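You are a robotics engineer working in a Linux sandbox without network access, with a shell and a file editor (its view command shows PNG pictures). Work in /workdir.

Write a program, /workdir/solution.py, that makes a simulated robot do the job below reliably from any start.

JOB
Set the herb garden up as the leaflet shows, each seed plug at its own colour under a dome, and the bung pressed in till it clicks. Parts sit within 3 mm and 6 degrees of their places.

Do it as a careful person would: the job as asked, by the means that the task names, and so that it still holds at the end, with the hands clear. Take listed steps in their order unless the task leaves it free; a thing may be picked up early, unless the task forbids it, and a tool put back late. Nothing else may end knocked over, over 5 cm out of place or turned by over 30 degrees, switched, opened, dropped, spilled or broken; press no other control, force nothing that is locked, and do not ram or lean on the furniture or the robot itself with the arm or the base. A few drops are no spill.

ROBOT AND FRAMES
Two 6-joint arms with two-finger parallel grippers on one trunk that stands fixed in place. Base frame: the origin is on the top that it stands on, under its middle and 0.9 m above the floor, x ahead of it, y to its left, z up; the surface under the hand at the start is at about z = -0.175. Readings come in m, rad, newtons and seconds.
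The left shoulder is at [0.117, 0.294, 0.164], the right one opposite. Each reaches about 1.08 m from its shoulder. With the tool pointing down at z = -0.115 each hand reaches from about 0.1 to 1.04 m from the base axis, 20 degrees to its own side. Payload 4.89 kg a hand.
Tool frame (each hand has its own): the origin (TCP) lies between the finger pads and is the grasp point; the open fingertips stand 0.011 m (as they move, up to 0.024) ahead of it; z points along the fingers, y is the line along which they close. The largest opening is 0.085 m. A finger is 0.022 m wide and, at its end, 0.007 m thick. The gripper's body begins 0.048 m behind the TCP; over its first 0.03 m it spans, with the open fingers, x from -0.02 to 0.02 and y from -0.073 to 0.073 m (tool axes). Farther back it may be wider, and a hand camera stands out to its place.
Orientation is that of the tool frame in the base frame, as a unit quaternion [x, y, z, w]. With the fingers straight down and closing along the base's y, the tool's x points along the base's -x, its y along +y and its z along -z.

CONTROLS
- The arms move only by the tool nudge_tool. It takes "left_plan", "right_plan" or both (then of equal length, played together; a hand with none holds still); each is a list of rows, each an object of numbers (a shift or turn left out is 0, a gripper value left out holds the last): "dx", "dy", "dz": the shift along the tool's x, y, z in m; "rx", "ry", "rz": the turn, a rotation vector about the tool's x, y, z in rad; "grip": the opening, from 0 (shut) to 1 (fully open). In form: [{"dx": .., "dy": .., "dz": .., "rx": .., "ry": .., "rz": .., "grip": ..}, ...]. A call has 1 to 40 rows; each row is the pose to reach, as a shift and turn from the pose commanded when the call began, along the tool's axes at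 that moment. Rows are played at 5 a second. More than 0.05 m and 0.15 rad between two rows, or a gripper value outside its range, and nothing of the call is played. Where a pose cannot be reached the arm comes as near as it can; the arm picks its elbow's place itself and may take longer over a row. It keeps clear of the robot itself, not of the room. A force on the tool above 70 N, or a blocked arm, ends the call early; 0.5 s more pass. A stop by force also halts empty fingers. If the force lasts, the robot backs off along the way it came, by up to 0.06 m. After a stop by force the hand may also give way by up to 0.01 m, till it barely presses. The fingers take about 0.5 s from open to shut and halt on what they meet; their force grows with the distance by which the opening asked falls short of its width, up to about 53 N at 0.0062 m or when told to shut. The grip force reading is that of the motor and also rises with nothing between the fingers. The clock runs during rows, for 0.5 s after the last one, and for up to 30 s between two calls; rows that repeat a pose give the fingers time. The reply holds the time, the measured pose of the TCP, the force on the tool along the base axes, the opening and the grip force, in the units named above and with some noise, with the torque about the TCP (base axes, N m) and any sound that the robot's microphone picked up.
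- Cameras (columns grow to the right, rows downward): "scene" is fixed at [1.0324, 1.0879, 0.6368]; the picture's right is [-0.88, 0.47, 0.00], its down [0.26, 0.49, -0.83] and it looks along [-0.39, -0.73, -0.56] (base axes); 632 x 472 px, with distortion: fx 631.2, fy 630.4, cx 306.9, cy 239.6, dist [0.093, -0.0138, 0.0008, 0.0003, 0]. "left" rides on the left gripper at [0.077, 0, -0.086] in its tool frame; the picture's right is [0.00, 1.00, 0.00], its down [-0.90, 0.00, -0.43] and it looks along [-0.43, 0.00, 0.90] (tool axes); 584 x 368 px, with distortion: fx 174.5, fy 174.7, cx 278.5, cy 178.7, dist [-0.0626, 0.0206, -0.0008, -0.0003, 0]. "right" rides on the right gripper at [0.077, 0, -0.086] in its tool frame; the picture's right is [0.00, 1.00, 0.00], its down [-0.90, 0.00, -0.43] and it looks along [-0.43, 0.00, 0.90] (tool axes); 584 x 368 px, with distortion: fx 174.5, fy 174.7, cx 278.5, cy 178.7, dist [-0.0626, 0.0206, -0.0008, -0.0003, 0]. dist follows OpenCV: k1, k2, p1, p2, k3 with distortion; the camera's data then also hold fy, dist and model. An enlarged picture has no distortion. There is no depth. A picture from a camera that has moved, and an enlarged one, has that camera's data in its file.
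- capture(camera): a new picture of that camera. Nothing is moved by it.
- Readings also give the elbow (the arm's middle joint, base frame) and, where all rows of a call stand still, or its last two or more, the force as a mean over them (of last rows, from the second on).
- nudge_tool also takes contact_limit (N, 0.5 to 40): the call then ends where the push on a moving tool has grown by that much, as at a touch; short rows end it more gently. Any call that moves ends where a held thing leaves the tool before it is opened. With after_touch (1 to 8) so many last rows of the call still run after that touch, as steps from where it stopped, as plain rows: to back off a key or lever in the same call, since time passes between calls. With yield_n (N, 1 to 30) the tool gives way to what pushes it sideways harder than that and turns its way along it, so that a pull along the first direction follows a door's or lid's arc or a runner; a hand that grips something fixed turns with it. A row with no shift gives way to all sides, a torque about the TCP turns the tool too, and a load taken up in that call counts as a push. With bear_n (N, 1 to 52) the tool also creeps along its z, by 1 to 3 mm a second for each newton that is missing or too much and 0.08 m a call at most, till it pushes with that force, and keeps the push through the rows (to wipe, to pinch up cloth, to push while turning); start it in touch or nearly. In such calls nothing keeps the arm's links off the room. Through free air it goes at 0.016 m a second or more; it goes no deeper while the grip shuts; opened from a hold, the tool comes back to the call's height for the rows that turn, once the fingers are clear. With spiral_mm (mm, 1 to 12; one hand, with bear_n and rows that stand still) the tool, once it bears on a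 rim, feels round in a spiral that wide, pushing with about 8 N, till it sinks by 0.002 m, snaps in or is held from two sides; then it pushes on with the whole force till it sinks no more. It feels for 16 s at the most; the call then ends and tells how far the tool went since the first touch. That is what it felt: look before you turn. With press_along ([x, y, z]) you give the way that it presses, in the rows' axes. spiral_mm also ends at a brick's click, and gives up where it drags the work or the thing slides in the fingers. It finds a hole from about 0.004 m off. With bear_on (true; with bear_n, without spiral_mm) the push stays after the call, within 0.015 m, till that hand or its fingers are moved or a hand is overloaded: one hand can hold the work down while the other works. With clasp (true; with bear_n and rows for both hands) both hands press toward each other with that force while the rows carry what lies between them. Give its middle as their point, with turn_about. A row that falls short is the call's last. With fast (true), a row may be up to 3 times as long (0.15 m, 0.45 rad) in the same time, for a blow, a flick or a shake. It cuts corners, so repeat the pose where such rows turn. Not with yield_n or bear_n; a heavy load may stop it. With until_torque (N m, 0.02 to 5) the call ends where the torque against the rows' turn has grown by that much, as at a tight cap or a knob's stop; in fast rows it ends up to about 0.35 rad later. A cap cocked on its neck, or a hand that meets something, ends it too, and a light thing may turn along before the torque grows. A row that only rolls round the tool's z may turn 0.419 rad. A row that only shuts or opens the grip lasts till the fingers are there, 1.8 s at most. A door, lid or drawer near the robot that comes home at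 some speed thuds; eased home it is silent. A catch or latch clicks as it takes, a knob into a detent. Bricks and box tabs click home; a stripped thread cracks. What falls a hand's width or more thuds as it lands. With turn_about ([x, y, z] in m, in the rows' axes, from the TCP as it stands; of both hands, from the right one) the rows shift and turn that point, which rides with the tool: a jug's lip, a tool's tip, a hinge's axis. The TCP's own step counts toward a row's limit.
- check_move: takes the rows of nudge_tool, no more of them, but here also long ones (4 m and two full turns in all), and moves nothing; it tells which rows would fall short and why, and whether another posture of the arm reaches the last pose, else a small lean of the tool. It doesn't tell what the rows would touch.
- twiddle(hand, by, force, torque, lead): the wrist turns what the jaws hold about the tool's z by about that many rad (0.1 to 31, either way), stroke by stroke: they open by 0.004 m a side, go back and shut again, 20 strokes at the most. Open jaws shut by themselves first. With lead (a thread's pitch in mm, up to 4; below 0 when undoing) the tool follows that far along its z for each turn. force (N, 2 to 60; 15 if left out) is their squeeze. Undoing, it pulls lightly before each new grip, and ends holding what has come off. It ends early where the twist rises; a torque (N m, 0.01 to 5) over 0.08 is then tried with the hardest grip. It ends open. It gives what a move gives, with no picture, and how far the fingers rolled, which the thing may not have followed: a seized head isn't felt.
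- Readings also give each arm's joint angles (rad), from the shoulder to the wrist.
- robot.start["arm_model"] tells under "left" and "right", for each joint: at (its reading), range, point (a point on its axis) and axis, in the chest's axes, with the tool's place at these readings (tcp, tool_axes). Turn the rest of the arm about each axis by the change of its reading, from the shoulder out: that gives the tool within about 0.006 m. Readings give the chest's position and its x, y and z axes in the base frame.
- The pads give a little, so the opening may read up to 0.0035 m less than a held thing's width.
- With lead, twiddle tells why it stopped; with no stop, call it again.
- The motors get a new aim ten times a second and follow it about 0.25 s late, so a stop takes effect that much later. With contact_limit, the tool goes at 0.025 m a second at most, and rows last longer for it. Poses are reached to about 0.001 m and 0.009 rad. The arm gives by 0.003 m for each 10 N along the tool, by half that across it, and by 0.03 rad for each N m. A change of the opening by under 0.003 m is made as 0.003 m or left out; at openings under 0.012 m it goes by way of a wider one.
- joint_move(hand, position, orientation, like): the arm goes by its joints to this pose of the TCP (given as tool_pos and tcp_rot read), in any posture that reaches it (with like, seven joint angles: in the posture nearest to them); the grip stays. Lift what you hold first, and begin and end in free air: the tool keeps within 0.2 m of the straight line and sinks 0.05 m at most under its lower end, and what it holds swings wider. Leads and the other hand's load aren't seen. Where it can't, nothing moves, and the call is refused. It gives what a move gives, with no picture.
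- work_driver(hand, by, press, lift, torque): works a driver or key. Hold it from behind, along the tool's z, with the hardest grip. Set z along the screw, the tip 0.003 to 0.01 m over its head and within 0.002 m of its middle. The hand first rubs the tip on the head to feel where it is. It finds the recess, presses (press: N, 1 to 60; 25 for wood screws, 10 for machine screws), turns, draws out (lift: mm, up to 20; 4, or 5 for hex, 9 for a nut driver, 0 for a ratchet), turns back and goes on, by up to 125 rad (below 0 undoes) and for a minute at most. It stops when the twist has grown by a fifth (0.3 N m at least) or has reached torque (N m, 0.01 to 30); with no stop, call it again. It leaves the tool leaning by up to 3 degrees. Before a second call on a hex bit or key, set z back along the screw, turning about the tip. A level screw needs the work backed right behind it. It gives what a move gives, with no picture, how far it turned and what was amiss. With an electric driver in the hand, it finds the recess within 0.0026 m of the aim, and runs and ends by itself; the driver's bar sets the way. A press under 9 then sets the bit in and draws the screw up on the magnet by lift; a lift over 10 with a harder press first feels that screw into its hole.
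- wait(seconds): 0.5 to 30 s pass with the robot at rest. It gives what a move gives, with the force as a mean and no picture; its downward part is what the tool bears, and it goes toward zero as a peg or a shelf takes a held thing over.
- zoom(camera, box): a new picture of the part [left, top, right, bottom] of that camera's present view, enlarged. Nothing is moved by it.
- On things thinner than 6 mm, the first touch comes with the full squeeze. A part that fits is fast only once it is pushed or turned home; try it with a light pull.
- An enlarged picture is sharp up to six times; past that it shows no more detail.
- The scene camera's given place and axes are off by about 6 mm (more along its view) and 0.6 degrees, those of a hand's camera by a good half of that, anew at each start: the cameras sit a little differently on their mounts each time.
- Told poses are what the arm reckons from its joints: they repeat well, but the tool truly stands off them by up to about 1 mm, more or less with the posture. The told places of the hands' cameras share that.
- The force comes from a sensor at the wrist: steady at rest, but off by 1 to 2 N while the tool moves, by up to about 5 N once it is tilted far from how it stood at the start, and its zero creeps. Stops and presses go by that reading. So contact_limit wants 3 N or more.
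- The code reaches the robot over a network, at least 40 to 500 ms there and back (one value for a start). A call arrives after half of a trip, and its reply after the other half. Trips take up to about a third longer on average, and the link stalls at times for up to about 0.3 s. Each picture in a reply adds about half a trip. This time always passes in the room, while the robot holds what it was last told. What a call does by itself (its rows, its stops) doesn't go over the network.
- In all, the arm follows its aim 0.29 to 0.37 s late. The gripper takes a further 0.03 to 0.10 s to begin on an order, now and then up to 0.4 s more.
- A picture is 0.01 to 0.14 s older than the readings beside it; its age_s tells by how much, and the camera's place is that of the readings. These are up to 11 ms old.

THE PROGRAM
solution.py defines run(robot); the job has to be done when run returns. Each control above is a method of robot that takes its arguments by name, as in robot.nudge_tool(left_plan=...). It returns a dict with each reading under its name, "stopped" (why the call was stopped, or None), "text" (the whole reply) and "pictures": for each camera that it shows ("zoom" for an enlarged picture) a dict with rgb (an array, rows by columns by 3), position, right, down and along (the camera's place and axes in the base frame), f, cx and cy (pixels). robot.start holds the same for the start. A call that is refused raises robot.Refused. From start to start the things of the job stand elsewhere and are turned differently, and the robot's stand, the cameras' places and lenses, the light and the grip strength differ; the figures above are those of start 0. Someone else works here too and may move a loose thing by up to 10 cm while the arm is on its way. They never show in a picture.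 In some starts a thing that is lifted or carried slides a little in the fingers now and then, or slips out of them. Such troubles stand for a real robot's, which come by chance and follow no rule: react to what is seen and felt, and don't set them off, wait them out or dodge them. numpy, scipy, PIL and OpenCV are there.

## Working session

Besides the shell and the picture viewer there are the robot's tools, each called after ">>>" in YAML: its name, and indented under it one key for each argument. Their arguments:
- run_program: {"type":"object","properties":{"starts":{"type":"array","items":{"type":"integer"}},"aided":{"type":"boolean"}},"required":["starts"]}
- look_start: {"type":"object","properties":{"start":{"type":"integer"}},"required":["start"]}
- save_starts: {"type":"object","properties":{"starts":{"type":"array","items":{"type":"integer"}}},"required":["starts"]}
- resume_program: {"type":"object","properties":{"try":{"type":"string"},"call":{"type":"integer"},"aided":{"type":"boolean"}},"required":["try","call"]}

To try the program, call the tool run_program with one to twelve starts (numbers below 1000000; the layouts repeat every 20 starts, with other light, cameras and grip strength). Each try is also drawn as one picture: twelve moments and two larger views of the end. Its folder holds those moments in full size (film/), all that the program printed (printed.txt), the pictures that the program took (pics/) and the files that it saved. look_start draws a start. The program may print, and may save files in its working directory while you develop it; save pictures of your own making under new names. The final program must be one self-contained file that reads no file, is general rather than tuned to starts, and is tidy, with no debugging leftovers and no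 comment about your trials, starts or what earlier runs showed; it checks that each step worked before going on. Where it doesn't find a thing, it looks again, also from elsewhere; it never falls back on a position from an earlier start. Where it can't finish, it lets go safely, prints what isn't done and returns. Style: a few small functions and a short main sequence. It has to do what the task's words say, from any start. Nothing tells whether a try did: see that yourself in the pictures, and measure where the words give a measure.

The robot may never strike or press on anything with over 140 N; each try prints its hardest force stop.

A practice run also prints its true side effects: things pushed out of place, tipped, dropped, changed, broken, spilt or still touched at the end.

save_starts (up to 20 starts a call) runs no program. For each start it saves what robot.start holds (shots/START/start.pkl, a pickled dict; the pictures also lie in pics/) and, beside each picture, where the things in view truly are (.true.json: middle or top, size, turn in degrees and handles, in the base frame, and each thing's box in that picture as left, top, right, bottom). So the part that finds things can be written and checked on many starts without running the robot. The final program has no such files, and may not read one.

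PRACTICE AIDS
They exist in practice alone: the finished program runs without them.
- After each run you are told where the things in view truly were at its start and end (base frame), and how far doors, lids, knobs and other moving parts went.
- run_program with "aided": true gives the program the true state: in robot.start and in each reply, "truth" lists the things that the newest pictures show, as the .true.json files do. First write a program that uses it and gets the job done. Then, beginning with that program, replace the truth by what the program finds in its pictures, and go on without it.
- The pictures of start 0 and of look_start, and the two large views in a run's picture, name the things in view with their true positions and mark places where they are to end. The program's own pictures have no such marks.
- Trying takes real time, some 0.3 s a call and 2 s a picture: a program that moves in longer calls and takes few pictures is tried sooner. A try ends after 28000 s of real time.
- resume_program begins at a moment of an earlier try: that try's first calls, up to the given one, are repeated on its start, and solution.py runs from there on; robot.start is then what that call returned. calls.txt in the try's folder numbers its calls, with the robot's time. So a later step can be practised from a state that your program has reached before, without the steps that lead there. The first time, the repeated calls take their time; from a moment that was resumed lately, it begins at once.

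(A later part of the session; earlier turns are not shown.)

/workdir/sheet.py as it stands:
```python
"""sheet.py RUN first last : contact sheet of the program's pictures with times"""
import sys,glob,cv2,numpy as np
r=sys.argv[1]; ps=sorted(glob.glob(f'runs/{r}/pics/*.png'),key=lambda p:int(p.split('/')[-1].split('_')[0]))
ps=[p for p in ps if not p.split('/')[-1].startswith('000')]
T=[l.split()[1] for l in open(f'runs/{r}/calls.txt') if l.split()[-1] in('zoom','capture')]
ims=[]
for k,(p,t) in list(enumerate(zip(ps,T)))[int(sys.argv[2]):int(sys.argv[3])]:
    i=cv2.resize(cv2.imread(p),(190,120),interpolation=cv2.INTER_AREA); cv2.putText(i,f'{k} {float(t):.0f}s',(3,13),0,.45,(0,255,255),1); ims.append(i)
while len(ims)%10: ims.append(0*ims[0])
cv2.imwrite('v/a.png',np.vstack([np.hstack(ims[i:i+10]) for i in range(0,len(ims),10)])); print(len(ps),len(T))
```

```bash
cd /workdir && cat dev.py build.sh sol.py sm.py; python3 sheet.py 044_start8211 77 168
```

```text
# ================================================================ dev hooks
import pickle as _pk, time as _tm, sys as _sys, traceback as _tb
LOG = dict(views=[], fits=[], notes=[], events=[])
_out = []; HARD = 2300
def say(*a): _out.append(' '.join(map(str, a)))
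def _f(p):
    z = p[:3, 2]
    return '(%.1f %.1f %.1f) y%.0f t%.1f' % (*(p[:3, 3] * 1000), np.degrees(np.arctan2(p[1, 0], p[0, 0])), np.degrees(np.arccos(np.clip(z[2], -1, 1))))
def _v(x): return '[' + ' '.join('%.1f' % a for a in x) + ']'
_look = Arm.look
def _look2(self, points=None):
    v = _look(self, points); v.id = len(LOG['views'])
    LOG['views'].append(dict(hand=self.name, tool=self.pose, opening=self.opening, cal=self.correction.copy(), cast=self.cast.copy(), told=v.told, truth=LOG.get('truth'), t=self.readings['t'], who=_sys._getframe(1).f_code.co_name,
                             pic={k: x for k, x in LOG['pic'].items() if k != 'rgb'}, png=cv2.imencode('.png', LOG['pic']['rgb'])[1]))
    return v
Arm.look = _look2
_fit = fit
def fit(thing, views, widths, *a, **k):
    first = thing.pose.copy(); r = _fit(thing, views, widths, *a, **k)
    who = _sys._getframe(1).f_code.co_name
    if who not in ('find', 'guesses') or thing.score > .3: LOG['fits'].append(dict(who=who, kind=thing.kind, views=[v.id for v in views], first=first, pose=thing.pose.copy(), score=thing.score, others=[(o.kind, o.pose.copy()) for o in k.get('others', ())]))
    if who == '<genexpr>' and thing.kind == 'deck': who = 'track'; k = dict(k, others=a[1]); LOG['fits'][-1].update(who=who, others=[(o.kind, o.pose.copy()) for o in a[1]])
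    if who not in ('find', '<listcomp>', 'guesses', 'measure_hold', 'find_leaflet') and not (who == 'regard' and thing.score < .5):
        d = inverse(first) @ thing.pose
        say('  fit', who, thing.kind, [v.id for v in views], _f(thing.pose), 's%.2f' % thing.score + ('/%.2f' % judge(thing, views, k.get('others', ()), .03) if who == 'track' else ''), 'moved', _v((thing.pose - first)[:3, 3] * 1000), _v(np.degrees(turn_of(d))),
              ('cal ' + _v(k['camera'] * 1000)) if k.get('camera') is not None else '')
    return r
class _Spy:
    def __init__(s, r): s.r = r; s.start = r.start; s.Refused = r.Refused; s.n = 0
    def __getattr__(s, name):
        def call(**k):
            rep = getattr(s.r, name)(**k); s.n += 1
            if rep.get('t', 0) > HARD: raise RuntimeError('hard time cap')
            if rep.get('pictures'): LOG['pic'] = list(rep['pictures'].values())[0]; LOG['truth'] = rep.get('truth')
            extra = {a: b for a, b in rep.items() if not a.startswith(('left_', 'right_', 'chest', 'stopped')) and a not in ('t', 'text', 'pictures', 'truth') and 'joints allow' not in a and 'so far' not in a}
            h = 'left' if 'left_plan' in k else 'right'
            if name == 'nudge_tool' and (rep['stopped'] or extra or len(k) > 1 or len(k[h + '_plan'][0]) < 3 or len(k[h + '_plan']) == 2):
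                st = (rep['stopped'] or '').replace('the force on the tool changed by as much as was asked', 'touch').replace('; the commanded pose', '|').split('|')[0].split('): ')[-1]
                say('  #%d t%.0f' % (s.n, rep['t']), h, ' '.join('%s=%s' % (a, b) for a, b in k.items() if 'plan' not in a and a != 'press_along'), _v(np.array(rep[h + '_tool_pos']) * 1000), 'F', _v(rep[h + '_wrist_force']), 'open %.1f' % (rep[h + '_opening'] * 1000), rep[h + '_grip_force'], st[:200], ('!! ' + str(extra)) if extra else '')
            LOG['notes'].append((s.n, name, rep['text']))
            return rep
        return call
def _wrap(name, before=None, after=None):
    old = globals()[name]
    def new(*a, **k):
        if before: before(*a, **k)
        r = old(*a, **k)
        if after: after(r, *a, **k)
        return r
    globals()[name] = new
def _a(bench, place):
    say('==', place.kind, place.offset, 'cpu %.0f' % _tm.process_time(), 'call', bench.arms[0].robot.n)
    if place.kind == 'pump':
        for t in bench.loose + bench.scenery: say('  loose', t.kind, _f(t.pose), round(t.score, 2))
_wrap('assemble', _a)
_wrap('best_plan', None, lambda r, b, things, *a: say('  NO PLAN', [(t.kind, _f(t.pose)) for t in things]) if r is None else say('  plan cost %.2f' % r.cost, r.arm.name, _f(r.thing.pose), 'tool', _v(r.tool[:3, 3] * 1000), 'y%.0f l%.0f' % (np.degrees(heading(r.tool)), np.degrees(lean_of(r.tool))), 'of', len(things), '' if r.rest is None else 'REST %s y%.0f l%.0f' % (_v(r.rest[:3, 3] * 1000), np.degrees(heading(r.rest)), np.degrees(lean_of(r.rest)))))
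_guesses = Bench.guesses
def _guesses2(self, last, views, reach):
    e = dict(kind=last.kind, last=last.pose.copy(), centre=last.middle, reach=reach, views=[v.id for v in views], built=[(t.kind, t.pose.copy()) for t in self.built], loose=[(t.kind, t.pose.copy()) for t in self.loose], level=self.level)
    LOG['events'].append(e); r = _guesses(self, last, views, reach); e['found'] = [(t.pose.copy(), t.score) for t in r]
    say('  SEEK' if reach > .15 else '    CLOSE', len(LOG['events']) - 1, last.kind, e['views'], ' | '.join('%s t%.0f %.2f' % (_v(t.middle * 1000), np.degrees(t.tilt), t.score) for t in r[:2])); return r
Bench.guesses = _guesses2
_wrap('ease_in', None, lambda r, b, arm, place, tool: say('  eased', place.kind, r, 'off', _v((arm.pose - tool)[:3, 3] * 1000)))
_wrap('sits_right', None, lambda r, bench, views, place, part: say('  sits', place.kind, r, 'in tank', _f(inverse(bench.built[0].pose) @ part.pose)))
_mh = measure_hold
def measure_hold(arm, view):
    first = arm.pose @ arm.hold; _mh(arm, view); p = arm.held.pose
    say('  hold', arm.held.kind, [view.id], _f(p), 's%.2f' % arm.held.score, 'moved', _v((p - first)[:3, 3] * 1000), _v(np.degrees(turn_of(inverse(first) @ p))))
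_wrap('colours_of', None, lambda r, *a: say('  colours', r))
def _after_park(r, bench):
    if not bench.built: return
    rb = bench.arms[0].robot; p = rb.start['pictures']['scene']
    d = carry(bench.built[0].pose, (0, 0, .09)) - np.array(p['position']); z = d @ np.array(p['along'])
    u, v = p['cx'] + p['f'] * (d @ np.array(p['right'])) / z, p['cy'] + p['f'] * (d @ np.array(p['down'])) / z
    h = p['f'] * .17 / z
    rb.zoom(camera='scene', box=[int(max(u - h, 0)), int(max(v - .75 * h, 0)), int(min(u + h, 631)), int(min(v + .75 * h, 471))])
    say('END t %.0f' % bench.arms[0].readings['t'], 'tank', _f(bench.built[0].pose))
_wrap('park', None, _after_park)
_run = run
def run(robot):
    t0 = _tm.time(); c0 = _tm.process_time()
    try:
        _run(_Spy(robot))
    except Exception:
        say(_tb.format_exc()); raise
    finally:
        LOG.pop('pic', 0); _pk.dump(LOG, open('log.pkl', 'wb')); open('dev.txt', 'w').write('\n'.join(_out) + '\n'); print('real %.0f s cpu %.0f s' % (_tm.time() - t0, _tm.process_time() - c0))
_wrap('colour_cast', None, lambda r, views, tank: say('  cast', np.round(r, 2), 'means', [int(v.raw.mean()) for v in views]))
#!/bin/bash
# build.sh [dev-file...] : sol.py = clean program, solution.py = sol.py + dev hooks
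cd /workdir; cat src/[a-e]_*.py > sol.py; cat sol.py "$@" > solution.py
"""Sets up the herb garden: pump, deck, net cups, seed plugs, domes, bung, post and lamp.

Every part is found by fitting its outline to pictures of the hand cameras. It is measured
again in the fingers, eased into its place by touch and then checked by sight.
Lengths are in metres, except in the tables of shapes, which are in millimetres.
"""
from collections import Counter
from contextlib import suppress
from copy import copy
from dataclasses import dataclass
from itertools import permutations, product

import cv2
import numpy as np
from scipy.ndimage import maximum_filter
from scipy.spatial.transform import Rotation

MM = 0.001
PI = np.pi
UP = np.array([0., 0, 1])


class Stuck(Exception):
    """The job cannot go on."""


class Slipped(Exception):
    """A part has left the fingers; the arguments are the poses from which it may have fallen."""


# ---------------------------------------------------------------- frames

def frame(place=(0, 0, 0), turn=(0, 0, 0)):
    """The 4x4 frame with this origin and this rotation vector."""
    result = np.eye(4)
    result[:3, :3] = cv2.Rodrigues(np.array(turn, float))[0]
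    result[:3, 3] = place
    return result


def spin(yaw):
    return frame(turn=(0, 0, yaw))


def raised(pose, height):
    return frame((0, 0, height)) @ pose


def carry(pose, points):
    return np.asarray(points) @ pose[:3, :3].T + pose[:3, 3]


def turn_of(pose):
    return Rotation.from_matrix(pose[:3, :3]).as_rotvec()


def gap(pose, other):
    return np.linalg.norm(pose[:3, 3] - other[:3, 3])


def skew(pose, other):
    return np.linalg.norm(turn_of(inverse(pose) @ other))


def unit(vectors):
    return vectors / (np.linalg.norm(vectors, axis=-1, keepdims=True) + 1e-12)


def wrap(angle):
    return (angle + PI) % (2 * PI) - PI


inverse = np.linalg.inv


# ---------------------------------------------------------------- the kit

# hue, its tolerance (degrees), least and most saturation, least and most brightness
COLOURS = {
    'sage': (142, 38, .12, .5, .15, 1), 'cream': (0, 360, 0, .28, .45, 1),
    'black': (0, 360, 0, .6, 0, .2), 'dark': (0, 360, 0, .8, 0, .55),
    'teal': (184, 16, .25, 1, .4, 1), 'orange': (32, 14, .4, 1, .62, 1),
    'green': (112, 20, .28, 1, .35, 1), 'yellow': (52, 12, .42, 1, .55, 1),
    'red': (2, 12, .58, 1, .45, 1), 'purple': (272, 24, .28, 1, .3, 1),
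    'blue': (219, 11, .45, 1, .4, 1), 'pale': (0, 360, 0, .3, .3, 1),
    'any': (0, 360, 0, 1, 0, 1),
}
SAGE = np.array([.88, 1.15, .97])    # the tank's red, green and blue in neutral light
SEEDS = ('green', 'yellow', 'red', 'purple', 'blue')
KIT = ('pump', 'deck', *['cup'] * 5, *SEEDS, *['dome'] * 5, 'bung', 'post', 'lamp')


def block(colour, width, depth, z0, z1, x=0, y=0, corner=0, wall=0):
    """An upright prism: a rectangle grown by a radius that may change from z0 to z1."""
    return [x, y, width / 2 - corner, depth / 2 - corner, corner, corner, z0, z1, wall], colour


def cone(colour, r0, r1, z0, z1, x=0, y=0, wall=0):
    return [x, y, 0, 0, r0, r1, z0, z1, wall], colour


def outline(x, y, half_x, half_y, radius, z):
    """Points with tangents round a rounded rectangle."""
    rows = []
    for k, (out, half) in enumerate([(half_x, half_y), (half_y, half_x)] * 2):
        normal, along = np.exp(.5j * PI * k), np.exp(.5j * PI * (k + 1))
        count = int(np.clip(half / (5 * MM), 4, 14))
        for s in np.linspace(-half, half, count + 2)[1:-1] if half else ():
            rows.append((normal * (out + radius) + along * s, along))
        count = 4 if half_x or radius < 6 * MM else 8
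        for a in np.exp(.5j * PI * (np.arange(count) + .5) / count) if radius > 0 else ():
            rows.append((normal * (out + radius * a) + along * half, along * a))
    return np.array([[x + p.real, y + p.imag, z, t.real, t.imag, 0] for p, t in rows])


def line(start, end, pitch):
    start, end = np.array(start), np.array(end)
    length = np.linalg.norm(end - start)
    steps = np.linspace(0, 1, int(np.clip(length / pitch, 3, 16)) + 2)[1:-1, None]
    return np.hstack([start + steps * (end - start), 0 * steps + (end - start) / length])


class Shape:
    """A part as a list of prisms. Flat ones are marks and holes."""

    def __init__(self, *pieces, turns=0):
        self.prisms = np.array([piece[0] for piece in pieces], float) * MM
        self.colours = [list(COLOURS).index(piece[1]) for piece in pieces]
        self.solids = self.prisms[self.prisms[:, 7] > self.prisms[:, 6]]
        self.turns = turns      # ways round in which it looks the same; 0 for a round part
        self.rims = np.vstack([self.tinted(rim, k) for k, p in enumerate(self.prisms) for rim in self.edges_of(*p)])
        self.rims = self.rims[np.unique(self.rims[:, :3].round(5), axis=0, return_index=True)[1]]
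        self.crown = np.array([carry(spin(k), (.7 * self.prisms[-1, 5], 0, self.prisms[-1, 7])) for k in range(6)])
        self.radius = np.hypot(*self.rims[:, :2].T).max()
        self.pitch = np.clip(self.radius / 12, 2 * MM, 10 * MM)
        self.middle = (self.rims[:, :3].min(0) + self.rims[:, :3].max(0)) / 2
        self.span = np.linalg.norm(self.rims[:, :3] - self.middle, axis=1).max()

    @staticmethod
    def edges_of(x, y, half_x, half_y, r0, r1, z0, z1, _):
        yield outline(x, y, half_x, half_y, r0, z0)
        yield outline(x, y, half_x, half_y, r1, z1)
        for a, b in product((x - half_x, x + half_x), (y - half_y, y + half_y)) if z1 > z0 and not r0 else ():
            yield line((a, b, z0), (a, b, z1), 8 * MM)

    def tinted(self, edge, prism):
        return np.c_[edge, np.full(len(edge), self.colours[prism])]

    def edges(self, eye):
        """Rows of point, tangent and colour: the rims, and the flanks of round pieces as the eye sees them."""
        rows = [self.rims]
        for k, (x, y, half_x, _, r0, r1, z0, z1, _) in enumerate(self.prisms):
            if half_x or z1 - z0 < 5 * MM:
                continue
            sight = complex(eye[0] - x, eye[1] - y)
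            cosine = (r0 + (r1 - r0) * (eye[2] - z0) / (z1 - z0)) / max(abs(sight), 1e-6)
            for side in (-1, 1) if abs(cosine) < 1 else ():
                u = sight / abs(sight) * np.exp(1j * side * np.arccos(cosine))
                rows.append(self.tinted(line((x + r0 * u.real, y + r0 * u.imag, z0),
                                             (x + r1 * u.real, y + r1 * u.imag, z1), 3 * MM), k))
        return np.vstack(rows)

    def distance(self, points):
        """From each point to the solid; below zero inside it."""
        x, y, half_x, half_y, r0, r1, z0, z1, wall = self.solids.T
        px, py, pz = (points[..., k, None] for k in range(3))
        dx, dy = abs(px - x) - half_x, abs(py - y) - half_y
        side = np.hypot(np.maximum(dx, 0), np.maximum(dy, 0)) + np.minimum(np.maximum(dx, dy), 0)
        side -= r0 + (r1 - r0) * np.clip((pz - z0) / (z1 - z0), 0, 1)
        side = np.where(wall > 0, abs(side + wall / 2) - wall / 2, side)
        end = np.maximum(z0 - pz, pz - z1)
        return (np.hypot(np.maximum(side, 0), np.maximum(end, 0)) + np.minimum(np.maximum(side, end), 0)).min(-1)


HOLES = [(-92, 24), (0, 24), (92, 24), (-46, -26), (46, -26)]
MARKS = [(x, 54 * np.sign(y)) for x, y in HOLES]
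BUNG_HOLE, CRADLE, SOCKET = (100, -38), (-60, 0), (0, 83)
SLOPE = frame(turn=(1.035, 0, 0))   # of the leaflet on its stand

SHAPES = {
    'tank': Shape(block('sage', 252, 132, 0, 70, wall=2), block('sage', 241.6, 121.6, 67, 67),
                  block('sage', 234, 114, 62, 62), block('sage', 34, 34, 0, 70, *SOCKET, wall=7.15),
                  block('sage', 19.3, 19.3, 70, 70, *SOCKET), block('cream', 42, 42, 13, 22, *CRADLE, wall=2),
                  block('cream', 33.4, 33.4, 20.6, 20.6, *CRADLE), turns=1),
    'deck': Shape(block('cream', 240, 120, 0, 6), block('cream', 11, 33, 6, 25.5, 0, -29),
                  cone('cream', 7.7, 7.7, 6, 6, *BUNG_HOLE), *[cone('cream', 16.5, 16.5, 6, 6, *h) for h in HOLES],
< truncated lines 279-1482 >
...ns about a round part's axis
            endings[way] = ((best_seat(bench, plan.arm, place, inverse(plan.grasp.tool), plan.grasp)[0], None)
                            if plan.grasp.seats else best_rest(bench, plan))
        cost, plan.rest = endings[way]
        plan.cost += max(pick_cost(bench, plan) - .06, 0) + max(cost - .06, 0)
        best = min(best, plan, key=lambda plan: plan.cost)
    return best if best.arm else None


# ---------------------------------------------------------------- picking and placing

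def inspect(bench, arm, thing):
    """Measures the thing and notes its neighbours. If it has gone or may have toppled, looks for it and says so."""
    last, centre, upright = copy(thing), thing.middle, thing.tilt < .3
    view = arm.look(np.vstack([thing.points(), around(centre, .07)]))
    bench.loose.remove(thing)
    fit(thing, [view.plain()], (8, 4, 2, 1, .6), LOOSE if upright else LYING, bench.built)
    bench.scan(view, SMALL, centre, .11)
    rivals = [other.score for other in bench.loose if other.kind != thing.kind and other.overlaps(thing)]
    if thing.score < (.42 if upright else .3) or judge(thing, [view], bench.built) < max(rivals, default=0):
        bench.scan(arm.look(), [thing.kind], centre, .25)
        if not any(other.kind == thing.kind and np.linalg.norm(other.middle - centre) < .15 for other in bench.loose):
            bench.miss(last)
        return False
    bench.loose = [other for other in bench.loose if not other.overlaps(thing)]
    if thing.sought or thing.kind == 'dome' or thing.score > .6:
        bench.loose.append(thing)
        return True
    thing.sought = True
    if not bench.seek(thing):
        bench.loose.append(thing)
    return False


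def pick(bench, plan):
    """Carries out the plan if the thing is where it was expected. Tells whether the hand holds it."""
    arm, thing, grasp = plan.arm, plan.thing, plan.grasp
    aimed, expected, height = plan.tool, pick_cost(bench, plan), pick_height(bench, thing, plan.tool)
    if not bench.travel(arm, overlook(aimed, height), grasp.open) or not inspect(bench, arm, thing):
        return False
    if gap(plan.tool, aimed) > 12 * MM or pick_cost(bench, plan) > max(expected + .2, .5):
        return False
    above, outlook = raised(plan.tool, height), arm.pose
    if arm.move(above) and gap(arm.pose, above) < 3 * MM:
        arm.settle(raised(above, -30 * MM))
        if not arm.feel(plan.tool, 4, 4 * MM) or gap(arm.pose, plan.tool) < 2.5 * MM:
            arm.grip(grasp.shut)
            if grasp.is_made(arm.opening) and not arm.overloaded:
                bench.take(thing)
                arm.held, arm.grasp, arm.origin, arm.hold = thing, grasp, arm.pose, inverse(arm.pose) @ thing.pose
                arm.hold[1, 3] = inverse(grasp.tool)[1, 3]
                return True
            arm.grip(grasp.open)
            bench.miss(thing)
        arm.move(above)
    arm.move(outlook)
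    return False


def let_go(arm):
    """Opens the fingers and draws the hand up clear of the part."""
    part, arm.held, tool = arm.held, None, arm.pose
    part.pose = tool @ arm.hold
    arm.grip(arm.grasp.open)
    height = part.points()[:, 2].max() + .07 - tool[2, 3]
    arm.follow(between(tool, raised(tool, height), .015) + [raised(tool, height)])
    arm.move(overlook(tool, height))
    return part


def put_down(bench, arm, rest):
    """Sets the held part down by touch: at the rest, or where it is if the way there is barred."""
    bench.travel(arm, raised(rest, .03))
    foot = Thing(arm.held.kind, arm.pose @ arm.hold).points()[:, 2].min()
    arm.feel(raised(arm.pose, bench.level - .01 - foot), 4)
    return let_go(arm)


def fetch(bench, place):
    """Picks a part for the place, standing it up first if need be, and returns the arm that holds it."""
    failed = []
    for _ in range(16):
        things = bench.candidates(place.kind)
        if not things:
            raise Stuck(f'no {place.kind} was found')
        astray = [thing for thing in things if bench.is_on_garden(thing)]
        plan = best_plan(bench, astray or things, place, failed)
        if plan is None:
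            for thing in astray or things:
                bench.miss(thing)
        elif not pick(bench, plan):
            failed.append(plan.tool)
        elif plan.rest is None:
            return plan.arm
        else:
            bench.seek(put_down(bench, plan.arm, plan.rest))
    raise Stuck(f'the {place.kind} could not be picked up')


def measure_hold(arm, view):
    """Measures the held part, which may have slid or tipped in the fingers. The best of several searches counts."""
    pads, expected = arm.pose @ frame((0, 0, .015)), arm.pose @ arm.hold
    tips, widths = (0,), [(2,), (4, 2), (8, 4, 2)]
    if arm.held.shape.turns:
        tips, widths = (0, -.07, .07, -.14, .14, -.21, .21), widths[:2]
    fits = [fit(Thing(arm.held.kind, pads @ frame(turn=(0, tip, 0)) @ inverse(pads) @ expected), [view.plain()],
                (*coarse, 1, .6, .4), IN_HAND, pivot=pads) for tip, coarse in product(tips, widths)]
    best = max(fits, key=lambda part: part.score - skew(expected, part.pose) / 2)
    if best.score > .3:
        arm.hold = inverse(arm.pose) @ best.pose
    arm.held.pose, arm.held.score = arm.pose @ arm.hold, best.score


def measure(bench, arm, place, tool):
    """Measures the held part and its place. Returns the tool pose that seats it, and whether the garden was seen."""
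    part, host = arm.held, place.host.thing
    mouth = raised(place.nearest(tool @ arm.hold), place.depth * MM)[:3, 3]
    view = arm.look(np.vstack([carry(arm.pose @ arm.hold, part.shape.rims[:, :3]), around(mouth, .045)]))
    measure_hold(arm, view)
    seen = bench.track(view, [part])
    if seen and host.kind in ('cup', 'post'):
        lean = .02 * (host.kind == 'post')
        others = [thing for thing in bench.built + [part] if thing is not host]
        again = fit(Thing(host.kind, host.pose), [view], (2, 1, .6), (MM, MM, 0, lean, lean, .01, 0, 0), others)
        host.pose = again.pose if again.score > .3 else host.pose
    return place.nearest(tool @ arm.hold) @ inverse(arm.hold), seen


def press_home(bench, arm, place):
    """Presses the bung till it clicks. A new grip, a quarter turn round, sets straight one that has gone askew."""
    home = raised(place.nearest(arm.pose @ inverse(arm.grasp.tool)), 2 * MM)
    along, *turned = (home @ spin(turn) @ arm.grasp.tool for turn in (0, PI / 2, -PI / 2))
    across = min(turned, key=lambda tool: bench.cost(arm, tool, arm.grasp.open, ignore=place.host.thing))
    arm.clicked = False
    arm.press()
    for tool in (across, along, across):
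        if arm.clicked:
            return
        part, arm.held = arm.held, None
        arm.grip(arm.grasp.open)
        arm.settle(tool)
        arm.held, arm.hold = part, inverse(arm.grasp.tool)
        arm.grip(arm.grasp.shut)
        arm.press()
    if not arm.clicked:
        let_go(arm)
        raise Stuck('the bung would not click')


def ease_in(bench, arm, place, tool):
    """Lowers the part by touch, feeling round for the mouth if it lands on the rim. Tells whether it went in."""
    def is_within(height):
        return arm.pose[2, 3] < tool[2, 3] + height * MM

    above, below = raised(tool, (place.depth + 4) * MM), raised(tool, -8 * MM)
    if arm.feel(above, 8, 5 * MM):
        return False
    arm.settle(above)
    if not arm.feel(below, 5):
        return False
    if place.kind == 'bung':
        press_home(bench, arm, place)
        return True
    enough = 11 if place.kind in TAMPED else 5 if place.kind in TAPERED else 2.5
    if not is_within(2.5):
        arm.feel(below, 15 if place.kind in TAMPED else 10, MM)
    if not is_within(enough):
        arm.wiggle()
    return is_within(enough)


def approach(bench, arm, hover):
    """Carries the held part over its place. Below the garden's top it goes by touch, as the garden may have moved."""
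    top = max(thing.points()[:, 2].max() for thing in bench.built)
    foot = Thing(arm.held.kind, hover @ arm.hold).points()[:, 2].min()
    return (bench.travel(arm, raised(hover, max(top + .015 - foot, 0)))
            and not arm.feel(hover, 6, 4 * MM) and arm.move(hover))


def seat(bench, arm, place):
    """Carries the held part to its place and puts it in. Tells whether that worked."""
    height = place.depth * MM + HOVER
    if place.kind == 'bung' and gap(arm.pose @ arm.hold, place.poses()[0]) < 7 * MM:
        press_home(bench, arm, place)   # drawing it out of its hole again would lift the deck
        return True
    for attempt in range(3):
        if attempt:
            bench.regard()
        cost, tool = best_seat(bench, arm, place, arm.hold, arm.grasp)
        if cost > 6 or not approach(bench, arm, raised(tool, height)):
            continue
        for _ in range(3):
            aimed, (tool, seen) = tool, measure(bench, arm, place, tool)
            if gap(tool, aimed) < 2.5 * MM and skew(tool, aimed) < .03:
                break
            arm.move(raised(tool, height))
        if attempt and arm.held.score < .3:
            break
        if attempt or (seen and arm.held.score > .3):
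            if ease_in(bench, arm, place, tool):
                return True
            arm.move(raised(tool, height))
    return False


def tamp(bench, arm, place):
    """Presses a part home with the shut fingers."""
    top = carry(place.poses()[0], (SHAPES[place.kind].rims[:, 2].max() + finger_reach(0)) * UP)
    turn = min(np.arange(-2, 3) * PI / 4,
               key=lambda turn: bench.cost(arm, pointing(top, heading(arm.pose) + turn), 0) + abs(turn) / 10)
    tool = pointing(top, heading(arm.pose) + turn)
    if bench.travel(arm, raised(tool, .035), 0):
        arm.feel(raised(tool, -8 * MM), 18, 3 * MM)
        arm.move(raised(tool, .035))
        arm.move(overlook(tool, .05), .04)


def sits_right(bench, views, place, part):
    """Whether the pictures show the part in its place."""
    for view in views:
        bench.track(view, [part])
    views = [view.plain() for view in views]
    part.pose = right = place.poses()[0]
    fit(part, views, (5, 2.5, 1, .6), PLACED, bench.built)
    error = inverse(right) @ part.pose
    if (part.score < (.27 if part.kind == 'lamp' else .4) or abs(error[2, 3]) > 3 * MM
            or gap(right, part.pose) > 6 * MM or skew(right, part.pose) > .1):
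        return False
    part.pose = frame((*error[:2, 3] @ right[:2, :2].T, 0)) @ right
    fit(part, views, (1.5, 1, .6), SEATED, bench.built)
    if part.kind == 'deck':
        bench.shift(part.pose @ inverse(right))
    return True


def sits_right_from_two_sides(bench, place, part):
    bench.built.append(part)
    views = bench.stereo(part.middle, .18 + part.shape.span, part.shape.span + .04)
    bench.built.remove(part)
    return bool(views) and sits_right(bench, views, place, part)


def finish(bench, arm, place):
    """Lets go of a part that has gone in and checks it. Tells whether it sits right; if not, it is looked for."""
    part = let_go(arm)
    if part.kind in TAMPED:
        tamp(bench, arm, place)
    view = arm.look(np.vstack([part.points(), around(part.middle, .05)]))
    clicked = part.kind == 'bung' and arm.clicked
    if sits_right(bench, [view], place, part) or clicked or sits_right_from_two_sides(bench, place, part):
        place.thing = part
        bench.built.append(part)
        return True
    bench.seek(part)
    return False


def mend(bench, place):
    """Makes sure that a part is still in its place, and puts it back if it is not."""
    bench.built.remove(place.thing)
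    if sits_right_from_two_sides(bench, place, place.thing):
        bench.built.append(place.thing)
    else:
        bench.seek(place.thing)
        assemble(bench, place)


def assemble(bench, place):
    """Fetches a part, seats it and checks it. One that falls or sits badly is looked for and taken again."""
    for attempt in range(6):
        if attempt and place.kind == 'lamp':
            mend(bench, place.host)
        try:
            arm = fetch(bench, place)
            if not seat(bench, arm, place):
                bench.seek(put_down(bench, arm, arm.origin))
            elif finish(bench, arm, place):
                return
        except Slipped as slip:
            any(map(bench.seek, slip.args))
    raise Stuck(f'the {place.kind} does not sit right')


def colours_of(view, deck):
    """The seed colour that is marked beside each hole."""
    hues = [np.angle(np.mean(np.exp(1j * np.radians(view.sample(view.hsv[..., 0], carry(
        deck.pose, [((x + k) * MM, y * MM, 6 * MM) for k in range(-10, 11, 2)]))[0])))) for x, y in MARKS]
    return max(permutations(SEEDS), key=lambda seeds: sum(np.cos(hue - np.radians(COLOURS[seed][0]))
                                                          for hue, seed in zip(hues, seeds)))


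def steps(bench):
    """The places in the leaflet's order."""
    tank = Place('tank', None, (0, 0, 0), 0, bench.survey())
    yield Place('pump', tank, (*CRADLE, 12), 10)
    bench.regard()
    yield (deck := Place('deck', tank, (0, 0, 62), 8))
    seeds = colours_of(bench.regard(), deck.thing)
    cups = [Place('cup', deck, (*hole, -24), 30) for hole in HOLES]
    yield from cups
    for cup, seed in zip(cups, seeds):
        yield Place(seed, cup, (0, 0, 3), 39)
    for cup in cups:
        yield Place('dome', cup, (0, 0, 32.5), 26)
    yield Place('bung', deck, (*BUNG_HOLE, 0), 6)
    yield (post := Place('post', tank, (*SOCKET, 45), 25))
    yield Place('lamp', post, (0, 0, 125), 20)


def park(bench):
    """Sets down whatever is still held and takes both hands away."""
    for arm in bench.arms:
        if arm.held:
            with suppress(Slipped):
                put_down(bench, arm, arm.origin)
    bench.withdraw()


def run(robot):
    bench = Bench(robot)
    try:
        for place in steps(bench):
            assemble(bench, place)
    except (Stuck, robot.Refused) as reason:
        left = Counter(KIT) - Counter(thing.kind for thing in bench.built)
        print(f'Stopped: {reason}. Not done:', ', '.join(f'{count} x {kind}' for kind, count in left.items()))
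    park(bench)
"""sm.py RUN... : short account of a run"""
import sys,re
for r in sys.argv[1:]:
    print('#####',r); cur='';
    for l in open(f'runs/{r}/dev.txt'):
        l=re.sub(r"(, )?'hardest press[^,]*, trunk or arm so far': '\d+ N', 'stops so far': \d+|(, )?'stops so far': \d+",'',l.rstrip()).replace('!! {}','').replace('np.float64','').replace("!! {'heard': 'thud'}",'')
        if l.startswith('=='): cur=l; n=0; continue
        if 'plan cost' in l: n+=1
        if re.search(r'SEEK|CLOSE|DROP|STUCK|NO PLAN|END|False|Traceback|Error|left the tool|above 70|blocked|spiral',l) or ('plan cost' in l and (n>1 or 'REST' in l or float(l.split()[2])>1)) or ('!!' in l and 'snap' not in l) or (' sits ' in l and n>1):
            if cur: print(cur); cur=''
            print(l[:170])
168 168
```

View /workdir/v/a.png

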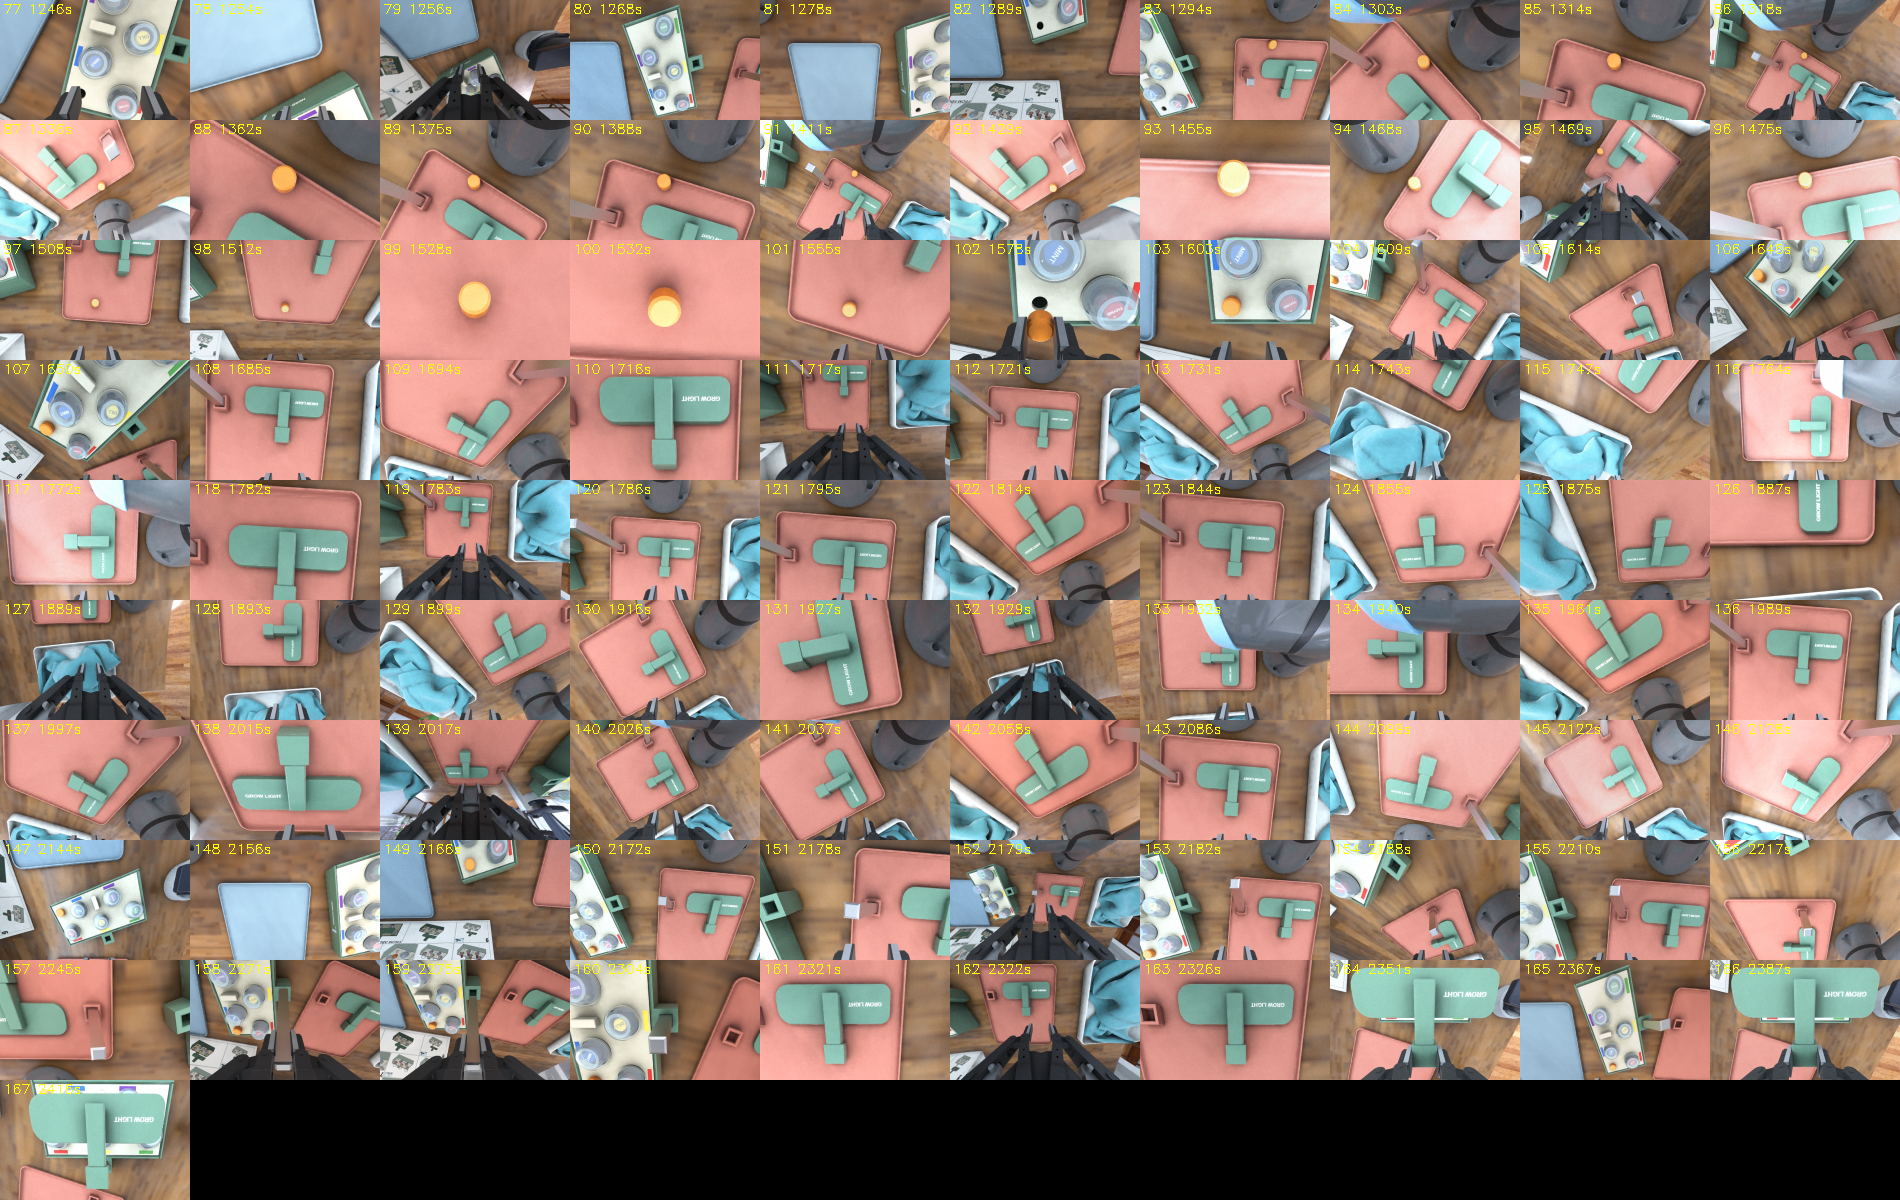

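```bash
cd /workdir && cp -r src src_bak_048 && sed -i 's/HARD = 2300/HARD = 3000/' dev.py
./build.sh dev.py && wc -l solution.py
```

```text
1805 solution.py
```

>>> run_program:
  starts: [8211,8731,8751]

```text
start 8211: the program ran to its end; ended at 1687 s after 621 calls; force stops 0; side effects: none; picture: runs/049_start8211/film.png
truly, at the start (base frame, m): herb garden tank middle [0.253, 0.08, 0.035], turned 15.0 degrees; little water pump middle [0.206, 0.308, 0.026], turned -92.0 degrees; planting deck middle [0.412, 0.4, 0.017], turned -92.0 degrees; black net cup middle [0.446, -0.109, 0.025], turned -90.0 degrees; basil seed plug middle [0.372, -0.237, 0.031], turned -90.0 degrees; clear sprouting dome middle [0.446, -0.301, 0.021], turned -90.0 degrees; black net cup middle [0.446, -0.237, 0.025], turned -90.0 degrees; chive seed plug middle [0.059, -0.157, 0.027], turned 56.0 degrees; clear sprouting dome middle [0.372, -0.109, 0.021], turned -90.0 degrees; black net cup middle [0.372, -0.173, 0.025], turned -90.0 degrees; dill seed plug middle [0.446, -0.173, 0.031], turned -90.0 degrees; clear sprouting dome middle [0.298, -0.237, 0.021], turned -90.0 degrees; black net cup middle [0.372, -0.301, 0.025], turned -90.0 degrees; mint seed plug middle [0.27, -0.181, 0.031], turned -34.0 degrees; clear sprouting dome middle [0.224, -0.109, 0.021], turned -90.0 degrees; black net cup middle [0.298, -0.109, 0.025], turned -90.0 degrees
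truly, at the end (base frame, m): herb garden tank middle [0.253, 0.08, 0.035], turned 15.0 degrees; planting deck middle [0.259, 0.063, 0.075], turned 15.0 degrees; black net cup middle [0.164, 0.061, 0.059], turned -59.0 degrees; basil seed plug middle [0.164, 0.061, 0.069], turned -75.0 degrees; clear sprouting dome middle [0.223, 0.025, 0.088], turned -74.0 degrees; chive seed plug middle [0.223, 0.026, 0.069], turned 125.0 degrees; clear sprouting dome middle [0.252, 0.085, 0.088], turned -59.0 degrees; black net cup middle [0.223, 0.025, 0.059], turned -38.0 degrees; dill seed plug middle [0.252, 0.086, 0.069], turned -45.0 degrees; black net cup middle [0.252, 0.085, 0.059], turned -30.0 degrees; clear sprouting dome middle [0.164, 0.061, 0.088], turned -76.0 degrees; square lamp post middle [0.237, 0.141, 0.118], turned -165.0 degrees; grow lamp head middle [0.249, 0.098, 0.179], turned 15.0 degrees; teal shorts middle [0.31, 0.713, 0.036], its own corners (two of the hem, then the upper outer ends) [[0.271, 0.665, 0.005], [0.38, 0.685, 0.005], [0.398, 0.662, 0.029], [0.268, 0.622, 0.009]], the middle of its top edge [0.396, 0.705, 0.049], 20% lying open; brick red garden tray middle [0.332, 0.403, 0.01], turned -92.0 degrees
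real 2164 s cpu 348 s

start 8731: the program ran to its end; ended at 1474 s after 604 calls; force stops 0; side effects: none; picture: runs/049_start8731/film.png
truly, at the start (base frame, m): herb garden tank middle [0.253, 0.08, 0.035], turned 15.0 degrees; little water pump middle [0.207, 0.308, 0.026], turned -92.0 degrees; planting deck middle [0.412, 0.4, 0.017], turned -92.0 degrees; black net cup middle [0.446, -0.109, 0.025], turned -90.0 degrees; basil seed plug middle [0.372, -0.237, 0.031], turned -90.0 degrees; clear sprouting dome middle [0.446, -0.301, 0.021], turned -90.0 degrees; black net cup middle [0.446, -0.237, 0.025], turned -90.0 degrees; clear sprouting dome middle [0.372, -0.109, 0.021], turned -90.0 degrees; black net cup middle [0.372, -0.173, 0.025], turned -90.0 degrees; dill seed plug middle [0.446, -0.173, 0.031], turned -90.0 degrees; clear sprouting dome middle [0.298, -0.237, 0.021], turned -90.0 degrees; black net cup middle [0.372, -0.301, 0.025], turned -90.0 degrees; mint seed plug middle [0.27, -0.181, 0.031], turned -34.0 degrees; clear sprouting dome middle [0.224, -0.109, 0.021], turned -90.0 degrees; black net cup middle [0.298, -0.109, 0.025], turned -90.0 degrees; thyme seed plug middle [0.298, -0.301, 0.031], turned -90.0 degrees
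truly, at the end (base frame, m): herb garden tank middle [0.253, 0.08, 0.035], turned 15.0 degrees; little water pump middle [0.2, 0.047, 0.034], turned -45.0 degrees; planting deck middle [0.257, 0.063, 0.075], turned 15.0 degrees; black net cup middle [0.162, 0.062, 0.059], turned -59.0 degrees; basil seed plug middle [0.162, 0.062, 0.069], turned -74.0 degrees; clear sprouting dome middle [0.221, 0.025, 0.088], turned -74.0 degrees; black net cup middle [0.34, 0.11, 0.059], turned -45.0 degrees; chive seed plug middle [0.221, 0.026, 0.069], turned 72.0 degrees; clear sprouting dome middle [0.341, 0.111, 0.088], turned -74.0 degrees; black net cup middle [0.22, 0.025, 0.059], turned -48.0 degrees; dill seed plug middle [0.251, 0.086, 0.069], turned -44.0 degrees; clear sprouting dome middle [0.251, 0.086, 0.088], turned -45.0 degrees; black net cup middle [0.251, 0.086, 0.059], turned -33.0 degrees; mint seed plug middle [0.309, 0.051, 0.069], turned -18.0 degrees; clear sprouting dome middle [0.162, 0.062, 0.088], turned -75.0 degrees; black net cup middle [0.309, 0.051, 0.059], turned -74.0 degrees
real 1835 s cpu 331 s

start 8751: the program ran to its end; ended at 1651 s after 324 calls; force stops 0; side effects: none; picture: runs/049_start8751/film.png
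truly, at the start (base frame, m): herb garden tank middle [0.253, 0.08, 0.035], turned 15.0 degrees; little water pump middle [0.206, 0.308, 0.026], turned -92.0 degrees; planting deck middle [0.412, 0.4, 0.017], turned -92.0 degrees; black net cup middle [0.446, -0.109, 0.025], turned -90.0 degrees; basil seed plug middle [0.372, -0.237, 0.031], turned -90.0 degrees; clear sprouting dome middle [0.446, -0.301, 0.021], turned -90.0 degrees; black net cup middle [0.446, -0.237, 0.025], turned -90.0 degrees; chive seed plug middle [0.059, -0.157, 0.027], turned 56.0 degrees; clear sprouting dome middle [0.372, -0.109, 0.021], turned -90.0 degrees; black net cup middle [0.372, -0.173, 0.025], turned -90.0 degrees; dill seed plug middle [0.446, -0.173, 0.031], turned -90.0 degrees; clear sprouting dome middle [0.298, -0.237, 0.021], turned -90.0 degrees; black net cup middle [0.372, -0.301, 0.025], turned -90.0 degrees; mint seed plug middle [0.27, -0.181, 0.031], turned -34.0 degrees; black net cup middle [0.298, -0.109, 0.025], turned -90.0 degrees; thyme seed plug middle [0.298, -0.301, 0.031], turned -90.0 degrees
truly, at the end (base frame, m): herb garden tank middle [0.253, 0.08, 0.035], turned 15.0 degrees; little water pump middle [0.088, 0.29, 0.022], turned -2.0 degrees; planting deck middle [0.412, 0.4, 0.017], turned -92.0 degrees; black net cup middle [0.446, -0.109, 0.025], turned -90.0 degrees; basil seed plug middle [0.372, -0.237, 0.031], turned -90.0 degrees; clear sprouting dome middle [0.446, -0.301, 0.021], turned -90.0 degrees; black net cup middle [0.446, -0.237, 0.025], turned -90.0 degrees; chive seed plug middle [0.059, -0.157, 0.027], turned 56.0 degrees; clear sprouting dome middle [0.372, -0.109, 0.021], turned -90.0 degrees; black net cup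 middle [0.372, -0.173, 0.025], turned -90.0 degrees; dill seed plug middle [0.446, -0.173, 0.031], turned -90.0 degrees; clear sprouting dome middle [0.298, -0.237, 0.021], turned -90.0 degrees; black net cup middle [0.372, -0.301, 0.025], turned -90.0 degrees; mint seed plug middle [0.27, -0.181, 0.031], turned -34.0 degrees; clear sprouting dome middle [0.224, -0.109, 0.021], turned -90.0 degrees; black net cup middle [0.298, -0.109, 0.025], turned -90.0 degrees
Stopped: no pump was found. Not done: 1 x pump, 1 x deck, 5 x cup, 1 x green, 1 x yellow, 1 x red, 1 x purple, 1 x blue, 5 x dome, 1 x bung, 1 x post, 1 x lamp
real 2056 s cpu 869 s
```

```bash
cd /workdir && cp final_044.py solution.py; for r in 8211 8731 8751; do echo "### $r"; cat runs/049_start$r/printed.txt; grep -E "true_camera|cast|loose (post|bung|lamp|pump)|END" runs/049_start$r/dev.txt | cut -c1-190; done
```

```text
### 8211
real 2164 s cpu 348 s
  cast [0.94 0.98 1.08] means [118, 163, 127, 171]
  fit true_camera tank [6, 7, 8, 9] (257.4 63.6 1.2) y16 t0.0 s0.69 moved [0.2 2.0 8.4] [0.0 0.0 -0.4] cal [0.5 2.5 -8.5 -6.4 -0.1 0.8]
  cast [0.98 0.99 1.04] means [127, 127, 129, 157]
  fit true_camera tank [10, 11, 12, 13] (258.3 63.2 0.1) y15 t0.0 s0.72 moved [0.9 -0.4 -1.1] [0.0 0.0 -0.1] cal [-0.2 1.2 -6.1 0.8 -0.8 2.2]
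  loose bung (-38.9 -172.2 3.1) y0 t0.0 0.36
  loose bung (137.1 -206.1 3.1) y0 t0.0 0.41
  loose bung (226.7 -58.8 3.1) y0 t0.0 0.43
  loose bung (63.0 -186.4 3.2) y0 t0.0 0.44
  loose pump (205.9 307.8 1.7) y0 t0.0 0.81
  loose post (268.0 305.1 4.3) y-1 t0.0 0.53
  loose lamp (185.6 443.8 4.0) y88 t0.0 0.36
  loose lamp (329.4 438.4 4.0) y-92 t0.0 0.66
END t 1687 tank (257.6 63.4 0.1) y16 t0.0
### 8731
real 1835 s cpu 331 s
  cast [0.99 0.99 1.02] means [123, 123, 87, 86]
  fit true_camera tank [6, 7, 8, 9] (257.8 63.0 0.4) y15 t0.0 s0.71 moved [2.1 5.6 0.9] [0.0 0.0 -0.6] cal [1.9 0.4 -0.5 -6.1 2.0 5.5]
  cast [0.94 1.01 1.06] means [92, 85, 81, 84]
  fit true_camera tank [10, 11, 12, 13] (258.5 62.8 0.8) y16 t0.0 s0.73 moved [0.7 -0.1 0.4] [0.0 0.0 0.1] cal [1.1 -2.5 -5.3 -0.0 -4.7 -2.0]
  loose pump (204.7 307.7 0.3) y0 t0.0 0.45
  loose bung (190.4 378.2 3.8) y0 t0.0 0.78
  loose post (268.8 305.1 3.4) y-1 t0.0 0.59
  loose lamp (186.3 444.0 3.6) y88 t0.0 0.35
  loose lamp (330.2 438.5 3.6) y-92 t0.0 0.62
END t 1473 tank (257.9 63.1 0.8) y15 t0.0
### 8751
Stopped: no pump was found. Not done: 1 x pump, 1 x deck, 5 x cup, 1 x green, 1 x yellow, 1 x red, 1 x purple, 1 x blue, 5 x dome, 1 x bung, 1 x post, 1 x lamp
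real 2056 s cpu 869 s
  cast [0.94 1.   1.06] means [120, 125, 134, 163]
  fit true_camera tank [6, 7, 8, 9] (257.5 63.8 -0.0) y15 t0.0 s0.68 moved [-3.3 -0.8 0.3] [0.0 0.0 -0.4] cal [0.7 1.1 -8.8 1.9 -6.7 -2.8]
  cast [0.98 0.99 1.03] means [118, 109, 111, 139]
  fit true_camera tank [10, 11, 12, 13] (257.5 63.8 0.5) y15 t0.0 s0.72 moved [0.0 -0.0 0.5] [0.0 0.0 0.0] cal [0.6 -0.9 3.0 -1.8 5.1 4.0]
  loose pump (206.2 308.9 0.2) y0 t0.0 0.82
  loose bung (190.2 379.1 3.5) y0 t0.0 0.78
  loose post (268.3 305.6 3.8) y-1 t0.0 0.55
  loose lamp (186.2 444.3 3.9) y88 t0.0 0.34
  loose lamp (330.1 438.5 4.1) y-92 t0.0 0.63
END t 1651 tank (257.5 63.8 0.5) y15 t0.0
```

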